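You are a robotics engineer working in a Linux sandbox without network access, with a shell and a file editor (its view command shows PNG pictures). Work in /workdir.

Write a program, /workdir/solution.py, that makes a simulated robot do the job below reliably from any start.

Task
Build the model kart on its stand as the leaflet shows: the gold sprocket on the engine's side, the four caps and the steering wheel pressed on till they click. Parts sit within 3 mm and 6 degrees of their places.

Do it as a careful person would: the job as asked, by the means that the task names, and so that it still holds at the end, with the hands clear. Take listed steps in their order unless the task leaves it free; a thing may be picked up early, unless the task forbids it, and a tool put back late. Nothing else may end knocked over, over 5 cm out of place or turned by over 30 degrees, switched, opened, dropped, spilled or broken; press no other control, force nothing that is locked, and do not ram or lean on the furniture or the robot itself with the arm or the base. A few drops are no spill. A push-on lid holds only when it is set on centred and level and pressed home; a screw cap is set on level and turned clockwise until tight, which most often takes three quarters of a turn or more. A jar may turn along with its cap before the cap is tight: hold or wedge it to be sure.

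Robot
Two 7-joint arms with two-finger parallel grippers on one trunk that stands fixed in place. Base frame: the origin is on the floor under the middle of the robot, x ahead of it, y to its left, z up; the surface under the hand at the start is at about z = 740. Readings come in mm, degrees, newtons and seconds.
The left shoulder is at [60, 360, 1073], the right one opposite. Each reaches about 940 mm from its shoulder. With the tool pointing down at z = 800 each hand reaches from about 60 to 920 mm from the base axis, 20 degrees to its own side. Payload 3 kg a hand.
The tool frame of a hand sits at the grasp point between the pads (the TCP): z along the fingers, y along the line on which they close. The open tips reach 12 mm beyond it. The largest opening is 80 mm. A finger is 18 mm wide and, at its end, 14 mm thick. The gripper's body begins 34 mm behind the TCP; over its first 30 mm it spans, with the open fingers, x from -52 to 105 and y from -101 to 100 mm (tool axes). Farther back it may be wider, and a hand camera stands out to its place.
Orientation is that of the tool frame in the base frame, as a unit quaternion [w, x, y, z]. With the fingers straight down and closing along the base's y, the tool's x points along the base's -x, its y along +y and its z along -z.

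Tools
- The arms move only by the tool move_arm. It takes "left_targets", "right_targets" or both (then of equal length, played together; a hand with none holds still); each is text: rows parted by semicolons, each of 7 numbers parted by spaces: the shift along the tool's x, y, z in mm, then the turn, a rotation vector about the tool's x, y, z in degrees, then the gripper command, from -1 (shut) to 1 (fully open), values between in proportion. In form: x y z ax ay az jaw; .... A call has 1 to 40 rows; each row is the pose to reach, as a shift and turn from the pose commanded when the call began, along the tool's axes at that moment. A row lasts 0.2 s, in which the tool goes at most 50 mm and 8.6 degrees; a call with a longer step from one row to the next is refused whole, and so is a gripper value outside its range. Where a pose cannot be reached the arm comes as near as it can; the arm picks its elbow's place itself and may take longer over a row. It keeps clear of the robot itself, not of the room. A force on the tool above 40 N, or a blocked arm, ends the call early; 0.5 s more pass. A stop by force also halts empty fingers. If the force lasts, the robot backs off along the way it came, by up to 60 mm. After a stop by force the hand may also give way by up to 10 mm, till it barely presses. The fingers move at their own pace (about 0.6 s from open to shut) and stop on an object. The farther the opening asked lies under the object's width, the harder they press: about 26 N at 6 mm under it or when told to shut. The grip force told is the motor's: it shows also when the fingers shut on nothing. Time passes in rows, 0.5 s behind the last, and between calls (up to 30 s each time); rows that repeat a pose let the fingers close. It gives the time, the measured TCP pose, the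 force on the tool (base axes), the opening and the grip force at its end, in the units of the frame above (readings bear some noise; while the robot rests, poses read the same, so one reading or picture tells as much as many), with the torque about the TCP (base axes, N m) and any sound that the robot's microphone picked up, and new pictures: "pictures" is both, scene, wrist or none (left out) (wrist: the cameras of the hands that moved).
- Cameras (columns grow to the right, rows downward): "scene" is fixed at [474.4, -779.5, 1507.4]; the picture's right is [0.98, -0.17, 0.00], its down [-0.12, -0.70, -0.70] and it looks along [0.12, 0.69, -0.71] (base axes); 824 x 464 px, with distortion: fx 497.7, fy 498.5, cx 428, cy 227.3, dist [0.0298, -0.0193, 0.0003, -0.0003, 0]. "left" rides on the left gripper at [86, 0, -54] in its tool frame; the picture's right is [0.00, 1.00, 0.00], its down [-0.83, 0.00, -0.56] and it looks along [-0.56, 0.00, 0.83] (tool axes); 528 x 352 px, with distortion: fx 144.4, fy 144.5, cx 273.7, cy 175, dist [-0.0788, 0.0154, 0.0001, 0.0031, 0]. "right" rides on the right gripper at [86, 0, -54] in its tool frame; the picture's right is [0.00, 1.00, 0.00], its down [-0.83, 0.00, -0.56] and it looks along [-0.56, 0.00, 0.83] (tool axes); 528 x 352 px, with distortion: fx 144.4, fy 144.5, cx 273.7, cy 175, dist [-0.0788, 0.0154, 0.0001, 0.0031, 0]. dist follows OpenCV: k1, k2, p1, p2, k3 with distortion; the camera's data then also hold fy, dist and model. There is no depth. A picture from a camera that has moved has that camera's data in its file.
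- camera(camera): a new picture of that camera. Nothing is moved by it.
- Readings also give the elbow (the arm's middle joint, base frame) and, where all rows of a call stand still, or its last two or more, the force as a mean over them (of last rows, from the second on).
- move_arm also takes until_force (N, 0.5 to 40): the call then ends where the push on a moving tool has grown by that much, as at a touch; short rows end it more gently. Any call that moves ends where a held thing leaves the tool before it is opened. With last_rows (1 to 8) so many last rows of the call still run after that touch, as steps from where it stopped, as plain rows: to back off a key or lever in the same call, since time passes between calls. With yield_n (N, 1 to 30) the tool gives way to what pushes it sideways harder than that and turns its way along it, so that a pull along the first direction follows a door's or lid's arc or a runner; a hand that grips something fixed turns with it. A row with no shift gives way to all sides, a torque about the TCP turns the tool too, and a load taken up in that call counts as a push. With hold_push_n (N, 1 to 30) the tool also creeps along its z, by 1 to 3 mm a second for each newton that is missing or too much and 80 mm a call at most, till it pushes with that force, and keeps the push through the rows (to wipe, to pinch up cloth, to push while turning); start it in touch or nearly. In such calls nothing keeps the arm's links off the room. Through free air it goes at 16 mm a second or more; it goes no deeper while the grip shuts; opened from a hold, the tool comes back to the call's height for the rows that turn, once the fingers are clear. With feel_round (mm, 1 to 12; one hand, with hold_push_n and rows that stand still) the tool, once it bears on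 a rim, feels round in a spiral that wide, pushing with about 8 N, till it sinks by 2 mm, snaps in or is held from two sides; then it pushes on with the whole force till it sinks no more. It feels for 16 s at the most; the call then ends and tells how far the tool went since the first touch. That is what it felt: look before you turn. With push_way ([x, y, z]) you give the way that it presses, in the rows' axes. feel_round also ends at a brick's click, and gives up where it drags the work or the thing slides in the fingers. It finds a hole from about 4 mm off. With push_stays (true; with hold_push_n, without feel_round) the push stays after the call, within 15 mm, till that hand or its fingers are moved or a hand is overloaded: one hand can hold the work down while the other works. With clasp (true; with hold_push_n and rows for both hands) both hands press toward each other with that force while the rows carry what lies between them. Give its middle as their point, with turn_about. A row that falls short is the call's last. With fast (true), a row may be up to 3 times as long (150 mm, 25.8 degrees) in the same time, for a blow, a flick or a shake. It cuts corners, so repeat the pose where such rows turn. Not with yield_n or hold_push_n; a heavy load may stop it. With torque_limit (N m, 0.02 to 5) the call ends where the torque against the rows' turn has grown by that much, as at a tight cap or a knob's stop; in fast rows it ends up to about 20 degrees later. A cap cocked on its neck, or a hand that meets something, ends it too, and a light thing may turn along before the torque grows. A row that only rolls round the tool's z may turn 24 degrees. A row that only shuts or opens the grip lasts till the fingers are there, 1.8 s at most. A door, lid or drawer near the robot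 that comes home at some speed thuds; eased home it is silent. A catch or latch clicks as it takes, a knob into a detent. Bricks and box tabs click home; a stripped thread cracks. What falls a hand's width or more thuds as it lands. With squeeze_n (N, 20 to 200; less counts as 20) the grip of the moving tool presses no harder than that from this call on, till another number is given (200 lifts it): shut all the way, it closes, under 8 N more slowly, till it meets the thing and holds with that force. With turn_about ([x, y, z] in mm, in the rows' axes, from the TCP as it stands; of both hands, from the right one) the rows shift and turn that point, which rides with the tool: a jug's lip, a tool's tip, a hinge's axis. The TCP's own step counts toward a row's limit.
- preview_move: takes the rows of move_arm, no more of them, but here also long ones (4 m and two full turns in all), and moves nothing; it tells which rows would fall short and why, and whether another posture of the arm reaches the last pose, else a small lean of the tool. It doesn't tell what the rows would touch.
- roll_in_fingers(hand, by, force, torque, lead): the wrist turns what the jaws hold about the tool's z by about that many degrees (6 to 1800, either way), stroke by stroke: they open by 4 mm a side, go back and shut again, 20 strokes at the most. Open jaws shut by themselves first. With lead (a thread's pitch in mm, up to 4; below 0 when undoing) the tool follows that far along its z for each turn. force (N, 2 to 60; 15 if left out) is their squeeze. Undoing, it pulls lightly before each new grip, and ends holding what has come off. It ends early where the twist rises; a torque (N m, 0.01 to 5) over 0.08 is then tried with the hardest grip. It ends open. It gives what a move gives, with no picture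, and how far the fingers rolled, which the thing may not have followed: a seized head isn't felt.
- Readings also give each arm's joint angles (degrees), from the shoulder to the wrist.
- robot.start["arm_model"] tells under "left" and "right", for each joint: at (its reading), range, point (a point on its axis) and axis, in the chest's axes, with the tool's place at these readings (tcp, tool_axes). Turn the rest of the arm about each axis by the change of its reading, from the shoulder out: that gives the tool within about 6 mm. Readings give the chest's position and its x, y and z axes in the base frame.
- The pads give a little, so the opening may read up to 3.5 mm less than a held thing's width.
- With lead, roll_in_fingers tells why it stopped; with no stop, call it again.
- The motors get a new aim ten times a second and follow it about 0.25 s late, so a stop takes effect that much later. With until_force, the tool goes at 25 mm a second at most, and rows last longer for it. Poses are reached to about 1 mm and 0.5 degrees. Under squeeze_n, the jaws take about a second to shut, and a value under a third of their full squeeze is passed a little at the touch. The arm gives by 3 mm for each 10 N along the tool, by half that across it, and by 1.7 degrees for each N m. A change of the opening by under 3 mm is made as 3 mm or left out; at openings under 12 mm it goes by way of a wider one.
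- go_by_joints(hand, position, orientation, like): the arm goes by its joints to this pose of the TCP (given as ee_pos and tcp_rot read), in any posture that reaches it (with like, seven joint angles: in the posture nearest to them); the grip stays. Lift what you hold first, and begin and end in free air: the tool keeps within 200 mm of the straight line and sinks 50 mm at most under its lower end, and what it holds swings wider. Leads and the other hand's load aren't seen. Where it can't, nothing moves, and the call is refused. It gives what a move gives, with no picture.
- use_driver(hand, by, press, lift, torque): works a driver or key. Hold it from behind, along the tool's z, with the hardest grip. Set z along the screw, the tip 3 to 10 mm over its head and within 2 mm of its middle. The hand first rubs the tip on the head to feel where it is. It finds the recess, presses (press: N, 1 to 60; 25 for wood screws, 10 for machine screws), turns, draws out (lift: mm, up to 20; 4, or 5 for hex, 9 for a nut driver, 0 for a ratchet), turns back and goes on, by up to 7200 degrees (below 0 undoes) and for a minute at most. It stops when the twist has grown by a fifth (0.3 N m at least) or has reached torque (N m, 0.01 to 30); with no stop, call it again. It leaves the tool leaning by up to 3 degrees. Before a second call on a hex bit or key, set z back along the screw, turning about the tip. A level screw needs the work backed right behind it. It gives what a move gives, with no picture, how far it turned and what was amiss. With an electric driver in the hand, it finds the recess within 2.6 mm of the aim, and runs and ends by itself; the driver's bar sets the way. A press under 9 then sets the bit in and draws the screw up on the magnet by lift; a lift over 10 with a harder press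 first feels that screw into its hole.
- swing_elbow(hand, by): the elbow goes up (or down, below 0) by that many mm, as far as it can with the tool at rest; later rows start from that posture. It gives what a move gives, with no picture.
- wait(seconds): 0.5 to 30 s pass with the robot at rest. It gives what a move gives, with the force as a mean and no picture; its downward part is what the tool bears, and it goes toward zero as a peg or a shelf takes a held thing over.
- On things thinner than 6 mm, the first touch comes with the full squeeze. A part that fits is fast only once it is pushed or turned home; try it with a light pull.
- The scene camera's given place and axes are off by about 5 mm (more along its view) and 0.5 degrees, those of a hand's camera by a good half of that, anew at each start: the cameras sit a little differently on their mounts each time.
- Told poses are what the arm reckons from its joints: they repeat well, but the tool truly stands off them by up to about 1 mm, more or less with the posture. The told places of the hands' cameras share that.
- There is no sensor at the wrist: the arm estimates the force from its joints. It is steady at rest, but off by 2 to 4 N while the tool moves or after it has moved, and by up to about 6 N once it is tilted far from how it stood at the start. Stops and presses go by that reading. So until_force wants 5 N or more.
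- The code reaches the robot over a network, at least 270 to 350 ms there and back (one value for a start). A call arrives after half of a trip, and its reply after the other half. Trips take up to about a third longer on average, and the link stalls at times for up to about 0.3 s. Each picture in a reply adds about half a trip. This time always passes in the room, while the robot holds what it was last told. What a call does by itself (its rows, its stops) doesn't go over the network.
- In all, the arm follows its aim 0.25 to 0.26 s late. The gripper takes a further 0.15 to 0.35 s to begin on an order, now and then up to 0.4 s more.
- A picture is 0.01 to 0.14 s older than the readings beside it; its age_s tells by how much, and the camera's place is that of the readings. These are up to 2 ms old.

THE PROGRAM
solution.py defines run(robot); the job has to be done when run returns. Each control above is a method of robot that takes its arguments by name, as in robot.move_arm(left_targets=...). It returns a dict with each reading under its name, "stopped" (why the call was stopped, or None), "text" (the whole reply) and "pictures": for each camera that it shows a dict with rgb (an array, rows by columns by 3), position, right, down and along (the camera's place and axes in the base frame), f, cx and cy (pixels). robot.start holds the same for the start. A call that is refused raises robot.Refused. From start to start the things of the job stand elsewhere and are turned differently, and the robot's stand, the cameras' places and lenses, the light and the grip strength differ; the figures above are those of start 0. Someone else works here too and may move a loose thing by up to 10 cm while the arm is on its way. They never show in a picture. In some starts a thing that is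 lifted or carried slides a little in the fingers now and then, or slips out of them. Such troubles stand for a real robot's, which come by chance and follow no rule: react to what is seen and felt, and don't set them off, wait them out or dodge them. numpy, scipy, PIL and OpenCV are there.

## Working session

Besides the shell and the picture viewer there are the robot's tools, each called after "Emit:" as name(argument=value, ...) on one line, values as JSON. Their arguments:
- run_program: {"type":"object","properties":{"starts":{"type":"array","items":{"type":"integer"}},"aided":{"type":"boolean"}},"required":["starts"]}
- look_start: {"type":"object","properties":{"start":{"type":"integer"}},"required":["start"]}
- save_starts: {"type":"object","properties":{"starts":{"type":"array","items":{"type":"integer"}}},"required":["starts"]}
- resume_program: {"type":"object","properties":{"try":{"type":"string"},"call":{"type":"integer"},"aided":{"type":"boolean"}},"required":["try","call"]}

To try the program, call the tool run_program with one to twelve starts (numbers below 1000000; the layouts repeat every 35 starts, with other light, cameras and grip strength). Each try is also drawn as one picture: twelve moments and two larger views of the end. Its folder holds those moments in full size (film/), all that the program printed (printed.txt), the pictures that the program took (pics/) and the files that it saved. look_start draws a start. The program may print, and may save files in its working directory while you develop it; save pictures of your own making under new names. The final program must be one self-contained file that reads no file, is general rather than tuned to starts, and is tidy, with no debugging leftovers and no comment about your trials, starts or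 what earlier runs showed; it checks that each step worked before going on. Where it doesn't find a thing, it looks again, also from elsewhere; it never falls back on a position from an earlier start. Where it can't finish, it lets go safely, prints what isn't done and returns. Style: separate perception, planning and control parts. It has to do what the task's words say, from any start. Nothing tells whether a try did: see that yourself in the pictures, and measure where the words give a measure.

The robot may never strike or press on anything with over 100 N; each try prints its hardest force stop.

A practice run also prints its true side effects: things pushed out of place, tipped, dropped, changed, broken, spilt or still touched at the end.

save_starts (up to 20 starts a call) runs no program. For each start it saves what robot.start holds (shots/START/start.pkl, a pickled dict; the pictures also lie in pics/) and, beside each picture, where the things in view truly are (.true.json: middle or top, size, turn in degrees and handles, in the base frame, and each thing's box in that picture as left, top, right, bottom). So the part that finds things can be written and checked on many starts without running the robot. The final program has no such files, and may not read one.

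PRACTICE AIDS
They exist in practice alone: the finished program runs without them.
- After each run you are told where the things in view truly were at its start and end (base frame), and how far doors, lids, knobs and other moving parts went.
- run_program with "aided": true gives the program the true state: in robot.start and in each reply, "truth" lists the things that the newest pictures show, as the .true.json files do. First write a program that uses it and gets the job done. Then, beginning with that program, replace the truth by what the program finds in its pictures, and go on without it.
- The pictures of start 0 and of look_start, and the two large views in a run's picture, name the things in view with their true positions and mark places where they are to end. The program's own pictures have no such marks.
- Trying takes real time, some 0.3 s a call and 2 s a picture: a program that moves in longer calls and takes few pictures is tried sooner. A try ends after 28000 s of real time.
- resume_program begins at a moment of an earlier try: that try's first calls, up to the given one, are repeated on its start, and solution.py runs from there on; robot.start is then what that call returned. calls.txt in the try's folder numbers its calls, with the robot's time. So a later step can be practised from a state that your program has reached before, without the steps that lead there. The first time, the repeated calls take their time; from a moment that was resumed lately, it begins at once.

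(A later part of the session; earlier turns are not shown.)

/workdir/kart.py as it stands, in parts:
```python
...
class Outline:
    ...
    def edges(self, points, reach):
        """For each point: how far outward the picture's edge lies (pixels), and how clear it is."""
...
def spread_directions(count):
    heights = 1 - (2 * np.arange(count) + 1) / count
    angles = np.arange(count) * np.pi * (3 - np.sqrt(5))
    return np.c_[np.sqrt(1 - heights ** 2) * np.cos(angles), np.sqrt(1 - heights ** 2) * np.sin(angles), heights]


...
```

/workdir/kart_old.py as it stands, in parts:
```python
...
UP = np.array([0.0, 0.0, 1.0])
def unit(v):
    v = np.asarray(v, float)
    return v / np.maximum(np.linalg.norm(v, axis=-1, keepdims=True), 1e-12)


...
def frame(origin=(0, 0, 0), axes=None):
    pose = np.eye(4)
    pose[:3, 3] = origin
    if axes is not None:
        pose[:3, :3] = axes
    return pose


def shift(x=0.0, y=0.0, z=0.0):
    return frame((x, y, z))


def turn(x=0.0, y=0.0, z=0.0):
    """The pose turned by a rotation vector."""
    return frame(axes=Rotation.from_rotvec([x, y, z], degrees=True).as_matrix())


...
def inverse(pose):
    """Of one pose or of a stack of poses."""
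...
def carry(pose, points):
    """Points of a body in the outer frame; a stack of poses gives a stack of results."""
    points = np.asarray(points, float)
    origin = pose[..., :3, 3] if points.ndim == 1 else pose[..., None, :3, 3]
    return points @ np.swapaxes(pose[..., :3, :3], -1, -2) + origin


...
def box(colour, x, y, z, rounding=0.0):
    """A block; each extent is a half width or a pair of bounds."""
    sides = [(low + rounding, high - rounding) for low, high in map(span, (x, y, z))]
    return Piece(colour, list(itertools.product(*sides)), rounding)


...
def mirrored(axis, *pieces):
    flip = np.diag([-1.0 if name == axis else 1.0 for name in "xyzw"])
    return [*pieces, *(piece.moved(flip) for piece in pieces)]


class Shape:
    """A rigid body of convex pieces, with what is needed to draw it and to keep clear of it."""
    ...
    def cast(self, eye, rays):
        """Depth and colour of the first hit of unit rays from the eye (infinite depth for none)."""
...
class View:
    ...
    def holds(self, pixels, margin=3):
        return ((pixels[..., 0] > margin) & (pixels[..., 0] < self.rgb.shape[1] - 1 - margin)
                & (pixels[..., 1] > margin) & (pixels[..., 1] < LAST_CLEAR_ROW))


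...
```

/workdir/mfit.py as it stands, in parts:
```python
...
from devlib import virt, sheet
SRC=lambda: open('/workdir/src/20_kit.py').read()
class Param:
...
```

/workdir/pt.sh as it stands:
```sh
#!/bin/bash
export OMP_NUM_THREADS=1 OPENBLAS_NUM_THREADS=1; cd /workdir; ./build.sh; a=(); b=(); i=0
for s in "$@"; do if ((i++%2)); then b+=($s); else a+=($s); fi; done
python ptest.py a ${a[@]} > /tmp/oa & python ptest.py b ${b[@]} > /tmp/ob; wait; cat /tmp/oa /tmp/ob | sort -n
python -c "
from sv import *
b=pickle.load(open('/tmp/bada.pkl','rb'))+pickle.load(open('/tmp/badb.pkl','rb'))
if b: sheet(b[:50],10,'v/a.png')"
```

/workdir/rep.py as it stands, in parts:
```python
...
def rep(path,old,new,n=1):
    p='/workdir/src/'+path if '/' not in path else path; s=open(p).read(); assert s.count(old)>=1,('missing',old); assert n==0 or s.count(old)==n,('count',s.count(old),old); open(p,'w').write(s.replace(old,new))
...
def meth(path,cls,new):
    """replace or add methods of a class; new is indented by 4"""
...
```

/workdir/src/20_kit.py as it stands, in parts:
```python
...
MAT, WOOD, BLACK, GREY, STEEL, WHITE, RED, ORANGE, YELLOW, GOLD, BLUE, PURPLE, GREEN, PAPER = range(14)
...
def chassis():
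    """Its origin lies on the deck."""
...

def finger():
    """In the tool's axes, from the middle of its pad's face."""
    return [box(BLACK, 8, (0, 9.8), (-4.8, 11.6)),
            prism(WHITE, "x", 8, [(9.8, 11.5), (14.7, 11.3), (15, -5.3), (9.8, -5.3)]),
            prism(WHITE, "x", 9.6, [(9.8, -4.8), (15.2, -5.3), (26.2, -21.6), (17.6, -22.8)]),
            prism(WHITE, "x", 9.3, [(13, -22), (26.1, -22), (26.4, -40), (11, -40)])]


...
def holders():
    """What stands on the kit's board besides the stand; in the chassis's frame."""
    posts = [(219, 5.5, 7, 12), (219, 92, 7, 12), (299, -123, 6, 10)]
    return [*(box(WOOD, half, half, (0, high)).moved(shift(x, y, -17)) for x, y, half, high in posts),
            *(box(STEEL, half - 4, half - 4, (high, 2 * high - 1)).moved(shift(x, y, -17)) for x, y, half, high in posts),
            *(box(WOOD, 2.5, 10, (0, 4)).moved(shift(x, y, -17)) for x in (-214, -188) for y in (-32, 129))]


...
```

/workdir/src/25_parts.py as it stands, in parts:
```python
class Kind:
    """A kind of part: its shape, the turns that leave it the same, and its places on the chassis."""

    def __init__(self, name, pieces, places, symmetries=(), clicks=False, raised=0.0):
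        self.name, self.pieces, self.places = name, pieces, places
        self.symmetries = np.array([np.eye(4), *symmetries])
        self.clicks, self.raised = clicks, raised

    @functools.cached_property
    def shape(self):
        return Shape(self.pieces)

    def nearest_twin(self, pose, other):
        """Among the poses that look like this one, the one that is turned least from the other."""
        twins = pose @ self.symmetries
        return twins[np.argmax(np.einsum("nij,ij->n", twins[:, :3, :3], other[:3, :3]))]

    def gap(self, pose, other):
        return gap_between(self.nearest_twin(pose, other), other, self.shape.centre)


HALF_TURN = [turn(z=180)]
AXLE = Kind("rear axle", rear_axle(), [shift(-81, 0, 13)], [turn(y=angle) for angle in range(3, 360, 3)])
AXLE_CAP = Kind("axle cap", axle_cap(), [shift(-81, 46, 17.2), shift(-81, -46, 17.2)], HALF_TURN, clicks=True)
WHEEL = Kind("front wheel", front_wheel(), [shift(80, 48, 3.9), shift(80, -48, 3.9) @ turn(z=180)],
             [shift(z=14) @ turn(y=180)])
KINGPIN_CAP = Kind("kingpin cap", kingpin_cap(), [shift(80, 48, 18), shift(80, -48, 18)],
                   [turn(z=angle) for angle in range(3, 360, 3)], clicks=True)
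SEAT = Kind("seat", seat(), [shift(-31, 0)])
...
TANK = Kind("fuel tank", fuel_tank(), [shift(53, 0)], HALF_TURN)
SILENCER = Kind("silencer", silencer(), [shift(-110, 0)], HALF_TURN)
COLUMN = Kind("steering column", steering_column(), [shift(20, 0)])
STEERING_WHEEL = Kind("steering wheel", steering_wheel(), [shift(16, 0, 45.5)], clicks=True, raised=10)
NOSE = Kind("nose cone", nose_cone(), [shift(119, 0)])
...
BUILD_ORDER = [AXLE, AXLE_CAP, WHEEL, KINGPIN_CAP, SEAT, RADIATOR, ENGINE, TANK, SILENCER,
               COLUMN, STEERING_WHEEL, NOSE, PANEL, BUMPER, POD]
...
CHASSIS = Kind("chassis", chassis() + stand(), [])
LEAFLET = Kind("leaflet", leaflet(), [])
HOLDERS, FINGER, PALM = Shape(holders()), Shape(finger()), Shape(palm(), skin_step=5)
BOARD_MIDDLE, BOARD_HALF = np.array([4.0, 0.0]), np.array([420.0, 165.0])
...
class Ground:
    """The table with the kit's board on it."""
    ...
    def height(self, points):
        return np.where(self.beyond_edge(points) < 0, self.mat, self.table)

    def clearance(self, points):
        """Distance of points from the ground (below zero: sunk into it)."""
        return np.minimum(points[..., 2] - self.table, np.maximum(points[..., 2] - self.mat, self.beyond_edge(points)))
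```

```bash
cd /workdir; export OMP_NUM_THREADS=1 OPENBLAS_NUM_THREADS=1
cat > src/62_terrain.py <<'E'
# ======================================================================================
# Planning: keeping clear of things
# The hand comes down and leaves straight up, so a map of heights tells all that matters.
# ======================================================================================

def tops(shape, pose, cells):
    """The height of a body's upper side over (x, y) cells; minus infinity beside it."""
    centre = carry(pose, shape.centre)
    eye = centre + 20000 * UP
    rays = unit(np.c_[cells, np.full(len(cells), centre[2])] - eye)
    return eye[2] + shape.cast(carry(inverse(pose), eye), rays @ pose[:3, :3])[0] * rays[:, 2]


def thinned(points, spacing):
    return points[np.unique(np.floor(points / spacing).astype(int), axis=0, return_index=True)[1]]


def probes_of(shape, spacing):
    """Points that stand for a shape in checks of clearance."""
    return thinned(np.vstack([shape.corners, shape.edges[:, :3], shape.skin]), spacing)


FINGER_PROBES = probes_of(FINGER, 4.0)
WRIST_PROBES = np.vstack([spread_directions(40) * 62 - [0, 0, z] for z in (170, 220)])
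PALM_PROBES = np.vstack([probes_of(PALM, 5.0)[probes_of(PALM, 5.0)[:, 2] > -50], probes_of(PALM, 12.0), WRIST_PROBES])


def finger_probes(openings):
    """For each opening, points on both fingers in the tool's axes."""
    one = FINGER_PROBES + np.multiply.outer(openings, [0, 0.5, 0])[..., None, :]
    return np.concatenate([one, one * [-1, -1, 1]], axis=-2)


def hand_probes(opening):
    return np.vstack([finger_probes(np.array(opening)), PALM_PROBES])


class Terrain:
    """The heights of the ground and of bodies round a point, swollen by a row of margins."""

    def __init__(self, ground, bodies, middle, half=(170, 170), step=1.0, margins=(0, 1, 2, 3, 4, 6, 9)):
        self.corner, self.step, self.margins = np.array(middle[:2]) - half, step, np.array(margins)
        axes = [np.arange(low, low + 2 * reach, step) for low, reach in zip(self.corner, half)]
        cells = np.stack(np.meshgrid(*axes, indexing="ij"), axis=-1)
        heights = ground.height(cells).astype(np.float32)
        for shape, pose in bodies:
            corners = (carry(pose, shape.corners)[:, :2] - self.corner) / step
            window = tuple(slice(max(0, int(low)), max(0, int(high) + 2)) for low, high in zip(corners.min(0), corners.max(0)))
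            if heights[window].size:
                own = tops(shape, pose, cells[window].reshape(-1, 2)).reshape(heights[window].shape)
                heights[window] = np.maximum(heights[window], own)
        discs = [cv2.getStructuringElement(cv2.MORPH_ELLIPSE, (2 * round(margin / step) + 1,) * 2) for margin in margins]
        self.layers = np.array([cv2.dilate(heights, disc) + 0.6 + 0.3 * margin for disc, margin in zip(discs, margins)],
                               np.float32)

    def _cells(self, points):
        size = self.layers.shape[1:]
        rows, columns = (np.clip((points[..., k] - self.corner[k]) / self.step + 0.5, 0, size[k] - 1).astype(np.int32)
                         for k in (0, 1))
        return rows * size[1] + columns

    def heights(self, points, layer=0):
        return self.layers[layer].ravel()[self._cells(points)]

    def lift(self, points):
        """How far points have to rise to keep the widest margin."""
        return (self.heights(points, -1) - points[..., 2]).max()

    def margin(self, poses, probes):
        """For each pose the widest margin that its probes keep; -1 where they touch something."""
        widest = np.full(len(poses), -1.0)
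        for first in range(0, len(poses), 300):
            rows = np.arange(first, min(first + 300, len(poses)))
            points = carry(poses[rows], probes if probes.ndim == 2 else probes[rows])
            cells, levels = self._cells(points), points[..., 2]
            for margin, layer in zip(self.margins, self.layers):
                clear = (layer.ravel()[cells] < levels).all(1)
                rows, cells, levels = rows[clear], cells[clear], levels[clear]
                widest[rows] = margin
        return widest


E
cat > src/64_grips.py <<'E'
# ======================================================================================
# Planning: grips
# ======================================================================================

PAD_MIDDLE, WIDEST_GRIP, FULL_OPENING = 3.4, 74.0, 80.0
JAW_FRAMES = {"x": turn(x=90) @ turn(y=90), "y": turn(x=90), "z": np.eye(4)}


class Grips:
    """The ways to take a kind of part: tool poses in its frame, with their widths and costs.

    A square grip has both pads flat on the part; the others only serve to turn a part over.
    """

    def __init__(self, kind):
        self.kind = kind
        size = kind.shape.high - kind.shape.low
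        found = []
        for axis, spots in kind.holds.items():
            found.append(self._across(JAW_FRAMES[axis], spots, True))
            if spots is None and size.max() > FULL_OPENING:
                long_way = np.eye(3)[np.argmax(size)]
                found += [self._across(JAW_FRAMES[axis] @ turn(*angle * long_way), None, False) for angle in (-22, 22)]
        tools, self.widths, self.costs, self.square = (np.concatenate(column * 2) for column in zip(*found))
        tools[len(tools) // 2:] = tools[len(tools) // 2:] @ turn(z=180)
        self.tools = tools

    def _across(self, laid, spots, square):
        """Grips that close along the z axis when the part is laid so."""
        shape = self.kind.shape
        corners = carry(laid, shape.corners)[:, :2]
        low, high = np.floor(corners.min(0)) - 22, corners.max(0) + 22
        cells = np.stack(np.meshgrid(*map(np.arange, low, high), indexing="ij"), axis=-1)
        faces = [tops(shape, flip @ laid, cells.reshape(-1, 2) * [1, flip[1, 1]]).reshape(cells.shape[:2]).clip(-999)
                 for flip in (np.eye(4), turn(x=180).round())]
        if spots is None:
            steps = np.maximum(2.5, np.ptp(corners, axis=0) / 22) * (1 if square else 1.5)
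            ticks = [np.arange(-count, count + 1) * step for step, count in zip(steps, (np.ptp(corners, axis=0) / 2 + 4) // steps)]
            middles = np.array(list(itertools.product(*ticks))) + carry(laid, shape.centre * (np.abs(shape.centre) > 0.5))[:2]
        else:
            middles = carry(laid, spots)[:, :2]
        ticks = np.arange(-10, 11, 2.0)
        pad = np.array(list(itertools.product(ticks, ticks)))
        ring = np.abs(pad).max(1)
        natural = laid[:3, :3] @ turn(y=self.kind.lean)[:3, 2]
        first = np.degrees(np.arctan2(natural[1], natural[0])) if square else 0
        found = []
        for angle in first + np.arange(0, 360, 7.5 if square else 22.5):
            spun = turn(z=angle)
            rows, columns = np.rint(middles[:, None] + pad @ spun[:2, :2].T - low).astype(int).transpose(2, 0, 1)
            under = np.array([face[rows, columns] for face in faces])
            inner, reached, outer = (under[..., ring <= size].max(2) for size in (6, 8, 10))
            touch = (under > reached[..., None] - 0.7) & (ring <= 8)
            contacts = touch @ pad / touch.sum(2, keepdims=True)
            widths, area = reached.sum(0), 4.0 * (touch.all(0).sum(1) if square else touch.sum(2).min(0))
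            good = ((widths > 4) & (widths < WIDEST_GRIP) & (area >= 20) & ((reached - inner).max(0) < 0.7)
                    & ((outer - reached).max(0) < 1.2) & (np.linalg.norm(contacts[0] - contacts[1], axis=1) < 0.45 * widths))
            tools = np.tile(spun @ frame(axes=[[0, 0, -1], [-1, 0, 0], [0, 1, 0]]) @ shift(z=-PAD_MIDDLE), (good.sum(), 1, 1))
            tools[:, :3, 3] += np.c_[middles, (reached[0] - reached[1]) / 2][good]
            lever = np.linalg.norm(middles - carry(laid, shape.centre)[:2], axis=1)
            costs = 1.5 * np.maximum(0, 1 - area / 160) + 0.012 * lever + (0 if square else 1.5)
            found.append((inverse(laid) @ tools, widths[good], costs[good], np.full(good.sum(), square)))
        return [np.concatenate(column) for column in zip(*found)]


@functools.cache
def grips_of(kind):
    return Grips(kind)


class Stations:
    """Tool poses at which grips can take or leave a part that lies at a given pose."""

    def __init__(self, kind, pose, terrain, numbers, spare=(14, 8, 22, 5, 34), most=700):
        grips = grips_of(kind)
        twins = kind.nearest_twin(pose, np.eye(4)) @ kind.symmetries[::max(1, len(kind.symmetries) // 24)]
        twin, grip = np.nonzero((twins[:, 2, :3] @ grips.tools[numbers, :3, 2].T < -0.55)
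                                & (np.abs(twins[:, 2, :3] @ grips.tools[numbers, :3, 1].T) < 0.52))
        grip = numbers[grip]
        tools = twins[twin] @ grips.tools[grip]
        costs = 0.8 * (np.degrees(np.arccos(-tools[:, 2, 2].clip(-1, 1))) / 40) ** 2 + 3 * tools[:, 2, 1] ** 2
        rows = np.flatnonzero(terrain.margin(tools, PALM_PROBES[::12]) >= 0)
        best, openings = np.full(len(tools), -1.0), np.zeros(len(tools))
        for extra in spare:
            rows = rows[best[rows] < 4]
            tried = np.clip(grips.widths[grip[rows]] + extra, 13, FULL_OPENING)
            margins = terrain.margin(tools[rows], finger_probes(tried)[:, ::3])
            better = margins > best[rows]
            best[rows[better]], openings[rows[better]] = margins[better], tried[better]
        rows = np.argsort(costs + grips.costs[grip] + crowding(best))[:min(most, (best > 0).sum())]
        margins = np.minimum(terrain.margin(tools[rows], finger_probes(openings[rows])),
                             terrain.margin(tools[rows], PALM_PROBES) - 1)
        rows, margins = rows[margins > 0], margins[margins > 0]
        self.grips, self.tools, self.openings = grip[rows], tools[rows], openings[rows]
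        self.margins, self.costs = margins, costs[rows] + crowding(margins)


def crowding(margins):
    return np.where(margins > 0, 4 / np.clip(margins, 0.5, 6) ** 1.5, np.inf)


E
python - <<'E'
from rep import *
meth('25_parts.py','Kind','''
    def __init__(self, name, pieces, places, symmetries=(), holds=None, clicks=False, raised=0.0, lean=0.0):
        self.name, self.pieces, self.places = name, pieces, places
        self.symmetries = np.array([np.eye(4), *symmetries])
        self.holds = holds or dict.fromkeys("xyz")
        self.clicks, self.raised, self.lean = clicks, raised, lean
''')
rep('25_parts.py','''    """A kind of part: its shape, the turns that leave it the same, and its places on the chassis."""''','''    """A kind of part: its shape, its places on the chassis and the turns that leave it the same.

    holds: for each axis along which the jaws may close, the spots for the pads' middle (None: anywhere).
    raised: how high its holder lifts it. lean: the turn about y from which it is best taken.
    """''')
rep('25_parts.py',"[turn(y=angle) for angle in range(3, 360, 3)])","[turn(y=angle) for angle in range(3, 360, 3)],\n            holds={\"x\": [(0, 0, 0)]})")
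rep('25_parts.py',"[shift(z=14) @ turn(y=180)])","[shift(z=14) @ turn(y=180)], holds={\"x\": [(0, 0, z) for z in (2, 5, 7, 9, 12)], \"z\": [(0, 0, 7)]})")
rep('25_parts.py',"[turn(z=angle) for angle in range(3, 360, 3)], clicks=True)","[turn(z=angle) for angle in range(3, 360, 3)], clicks=True,\n                   holds={\"x\": [(0, 0, z) for z in (0, 3, 6, 9, 10.5, 12)], \"z\": [(x, 0, 6) for x in (0, 3, 6)]})")
rep('25_parts.py',"[shift(-110, 0)], HALF_TURN)","[shift(-110, 0)], HALF_TURN,\n                holds={\"x\": [(0, y, z) for y in (-21, 0, 21) for z in (23.7, 28.5)], \"y\": [(0, 0, 23.7)], \"z\": None})")
rep('25_parts.py',"clicks=True, raised=10)","clicks=True, raised=10,\n                      holds={\"y\": [(-2.5, 0, 17.2)]}, lean=-27.8)")
rep('20_kit.py','''def finger():''','''def pedals():
    """In the chassis's frame."""
    return mirrored("y", box(STEEL, (90, 102), (17, 27), (0, 11)))


def finger():''')
rep('25_parts.py',"Shape(holders())","Shape(holders() + pedals())")
rep('64_grips.py','"x": turn(x=90) @ turn(y=90)','"x": turn(y=90)')
E
./build.sh; cat > t.py <<'E'
from sv import *
print(len(FINGER_PROBES),len(PALM_PROBES))
ch=shift(650,0,767)@turn(z=-90); g=Ground(ch); B=[(CHASSIS.shape,ch),(HOLDERS,ch)]
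for k in BUILD_ORDER:
    t=time.time(); G=grips_of(k); t1=time.time()
    for pl in k.places:
        B.append((k.shape,ch@pl)); T=Terrain(g,B,(ch@pl)[:3,3]); t2=time.time(); S=Stations(k,ch@pl,T,np.flatnonzero(G.square),(6,4,10,16)); c=S.costs+G.costs[S.grips]
        print(k.name,len(G.tools),len(S.grips),'%.1f %.1f %.1f'%(t1-t,t2-t1,time.time()-t2),end=' ')
        for i in np.argsort(c)[:1]:
            L=inverse(ch@pl)@S.tools[i]; print('c%.2f m%d w%.1f o%.0f'%(c[i],S.margins[i],G.widths[S.grips[i]],S.openings[i]),L[:3,3].round(1),'close',L[:3,1].round(1),'up',-L[:3,2].round(2),'cam',L[:3,0].round(1),end='')
        print(); t1=t=time.time()
E
python t.py
```

```text
257 1346
rear axle 96 36 0.1 0.3 0.0 c1.90 m2 w12.2 o22 [0.  0.  3.4] close [ 1.  0. -0.] up [0. 0. 1.] cam [-0.  1. -0.]
axle cap 30536 682 0.1 0.3 0.6 c0.53 m4 w30.0 o40 [0.  0.  7.4] close [-1.  0. -0.] up [-0.  0.  1.] cam [ 0. -1.  0.]
axle cap 30536 676 0.0 0.3 0.5 c0.53 m4 w30.0 o40 [0.  0.  7.4] close [ 1. -0.  0.] up [-0.  0.  1.] cam [0. 1. 0.]
front wheel 576 156 0.0 0.3 0.0 c0.67 m4 w14.0 o24 [ 0.   0.  15.4] close [-1. -0.  0.] up [0. 0. 1.] cam [ 0. -1.  0.]
front wheel 576 142 0.0 0.3 0.0 c0.67 m4 w14.0 o24 [ 0.   0.  15.4] close [-1. -0.  0.] up [0. 0. 1.] cam [ 0. -1.  0.]
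kingpin cap 864 579 0.0 0.3 0.3 c1.24 m4 w15.1 o25 [ 0.  -0.4  9.4] close [ 1. -0.  0.] up [-0.   -0.13  0.99] cam [0.  1.  0.1]
kingpin cap 864 580 0.0 0.3 0.2 c1.24 m4 w15.1 o25 [ 0.  -0.4  9.4] close [-1.  0.  0.] up [ 0.   -0.13  0.99] cam [-0.  -1.  -0.1]
seat 38592 567 0.4 0.4 0.4 c0.56 m4 w44.4 o54 [-4.4  0.  26.8] close [0. 1. 0.] up [ 0. -0.  1.] cam [-1. -0.  0.]
radiator 55478 656 0.2 0.4 1.0 c0.50 m4 w10.0 o20 [-0.  0. 30.] close [-1.  0. -0.] up [-0.  0.  1.] cam [ 0. -1.  0.]
engine 60498 547 0.2 0.4 0.4 c0.66 m4 w22.2 o32 [ 9.9  0.  40.5] close [0. 1. 0.] up [ 0. -0.  1.] cam [-1. -0.  0.]
fuel tank 47400 682 0.1 0.3 0.8 c0.50 m4 w24.0 o34 [ 0.   0.  19.5] close [0. 1. 0.] up [ 0. -0.  1.] cam [-1. -0.  0.]
silencer 14368 48 0.1 0.3 0.0 c1.07 m3 w17.3 o23 [ 0.   0.  31.9] close [-1.  0. -0.] up [-0.  0.  1.] cam [ 0. -1.  0.]
steering column 34688 677 0.2 0.4 0.2 c0.50 m4 w10.4 o20 [ 0.   0.  29.6] close [0. 1. 0.] up [ 0. -0.  1.] cam [-1. -0.  0.]
steering wheel 96 28 0.0 0.3 0.0 c1.66 m4 w42.6 o53 [-2.4  0.  20.6] close [0. 1. 0.] up [ 0.04 -0.    1.  ] cam [-1. -0.  0.]
nose cone 47488 218 0.3 0.2 0.1 c1.76 m4 w32.3 o42 [ 5.8 25.7 27.1] close [ 1.  0. -0.] up [0.   0.5  0.87] cam [-0.   0.9 -0.5]
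number panel 28472 624 0.2 0.3 0.3 c0.50 m4 w27.8 o38 [-1.3  0.  30.3] close [0. 1. 0.] up [ 0. -0.  1.] cam [-1. -0.  0.]
rear bumper 53616 613 0.3 0.2 0.4 c1.10 m4 w17.6 o28 [  0.  -49.9  19.7] close [ 1.  0. -0.] up [ 0. -0.  1.] cam [-0.  1.  0.]
side pod 46968 24 0.2 0.3 0.1 c1.36 m3 w26.5 o33 [-9.6  3.5 27.3] close [ 0. -1. -0.] up [-0.13 -0.    0.99] cam [1.  0.  0.1]
side pod 46968 11 0.0 0.3 0.1 c2.13 m3 w26.5 o37 [-7.9  3.5 29.6] close [ 0. -1. -0.] up [ 0.38 -0.    0.92] cam [ 0.9  0.  -0.4]
```

```bash
cd /workdir && wc -l src/*.py && cat build.sh && ls
```

```text
  247 src/10_geometry.py
  197 src/20_kit.py
   87 src/25_parts.py
  179 src/30_views.py
  141 src/40_fit.py
  309 src/45_search.py
   76 src/50_world.py
   61 src/60_reach.py
   82 src/62_terrain.py
  101 src/64_grips.py
   68 src/80_arms.py
 1548 total
#!/bin/bash
cd /workdir; cat src/*.py > kart.py
__pycache__
build.sh
ch.pkl
colour_data.py
colour_fit.py
colours.pkl
dev_survey.py
devlib.py
diag.py
fit_ch.py
fit_fing.py
fit_mount.py
fit_parts.py
fitted.txt
kart.py
kart_old.py
kit_guess.py
mfit.py
mkref.py
mosaic.py
mount.pkl
ortho.py
pics
poses.pkl
pt.sh
ptest.py
rep.py
runs
setfn.py
shots
solution.py
src
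start0
sv.py
t.py
v
```

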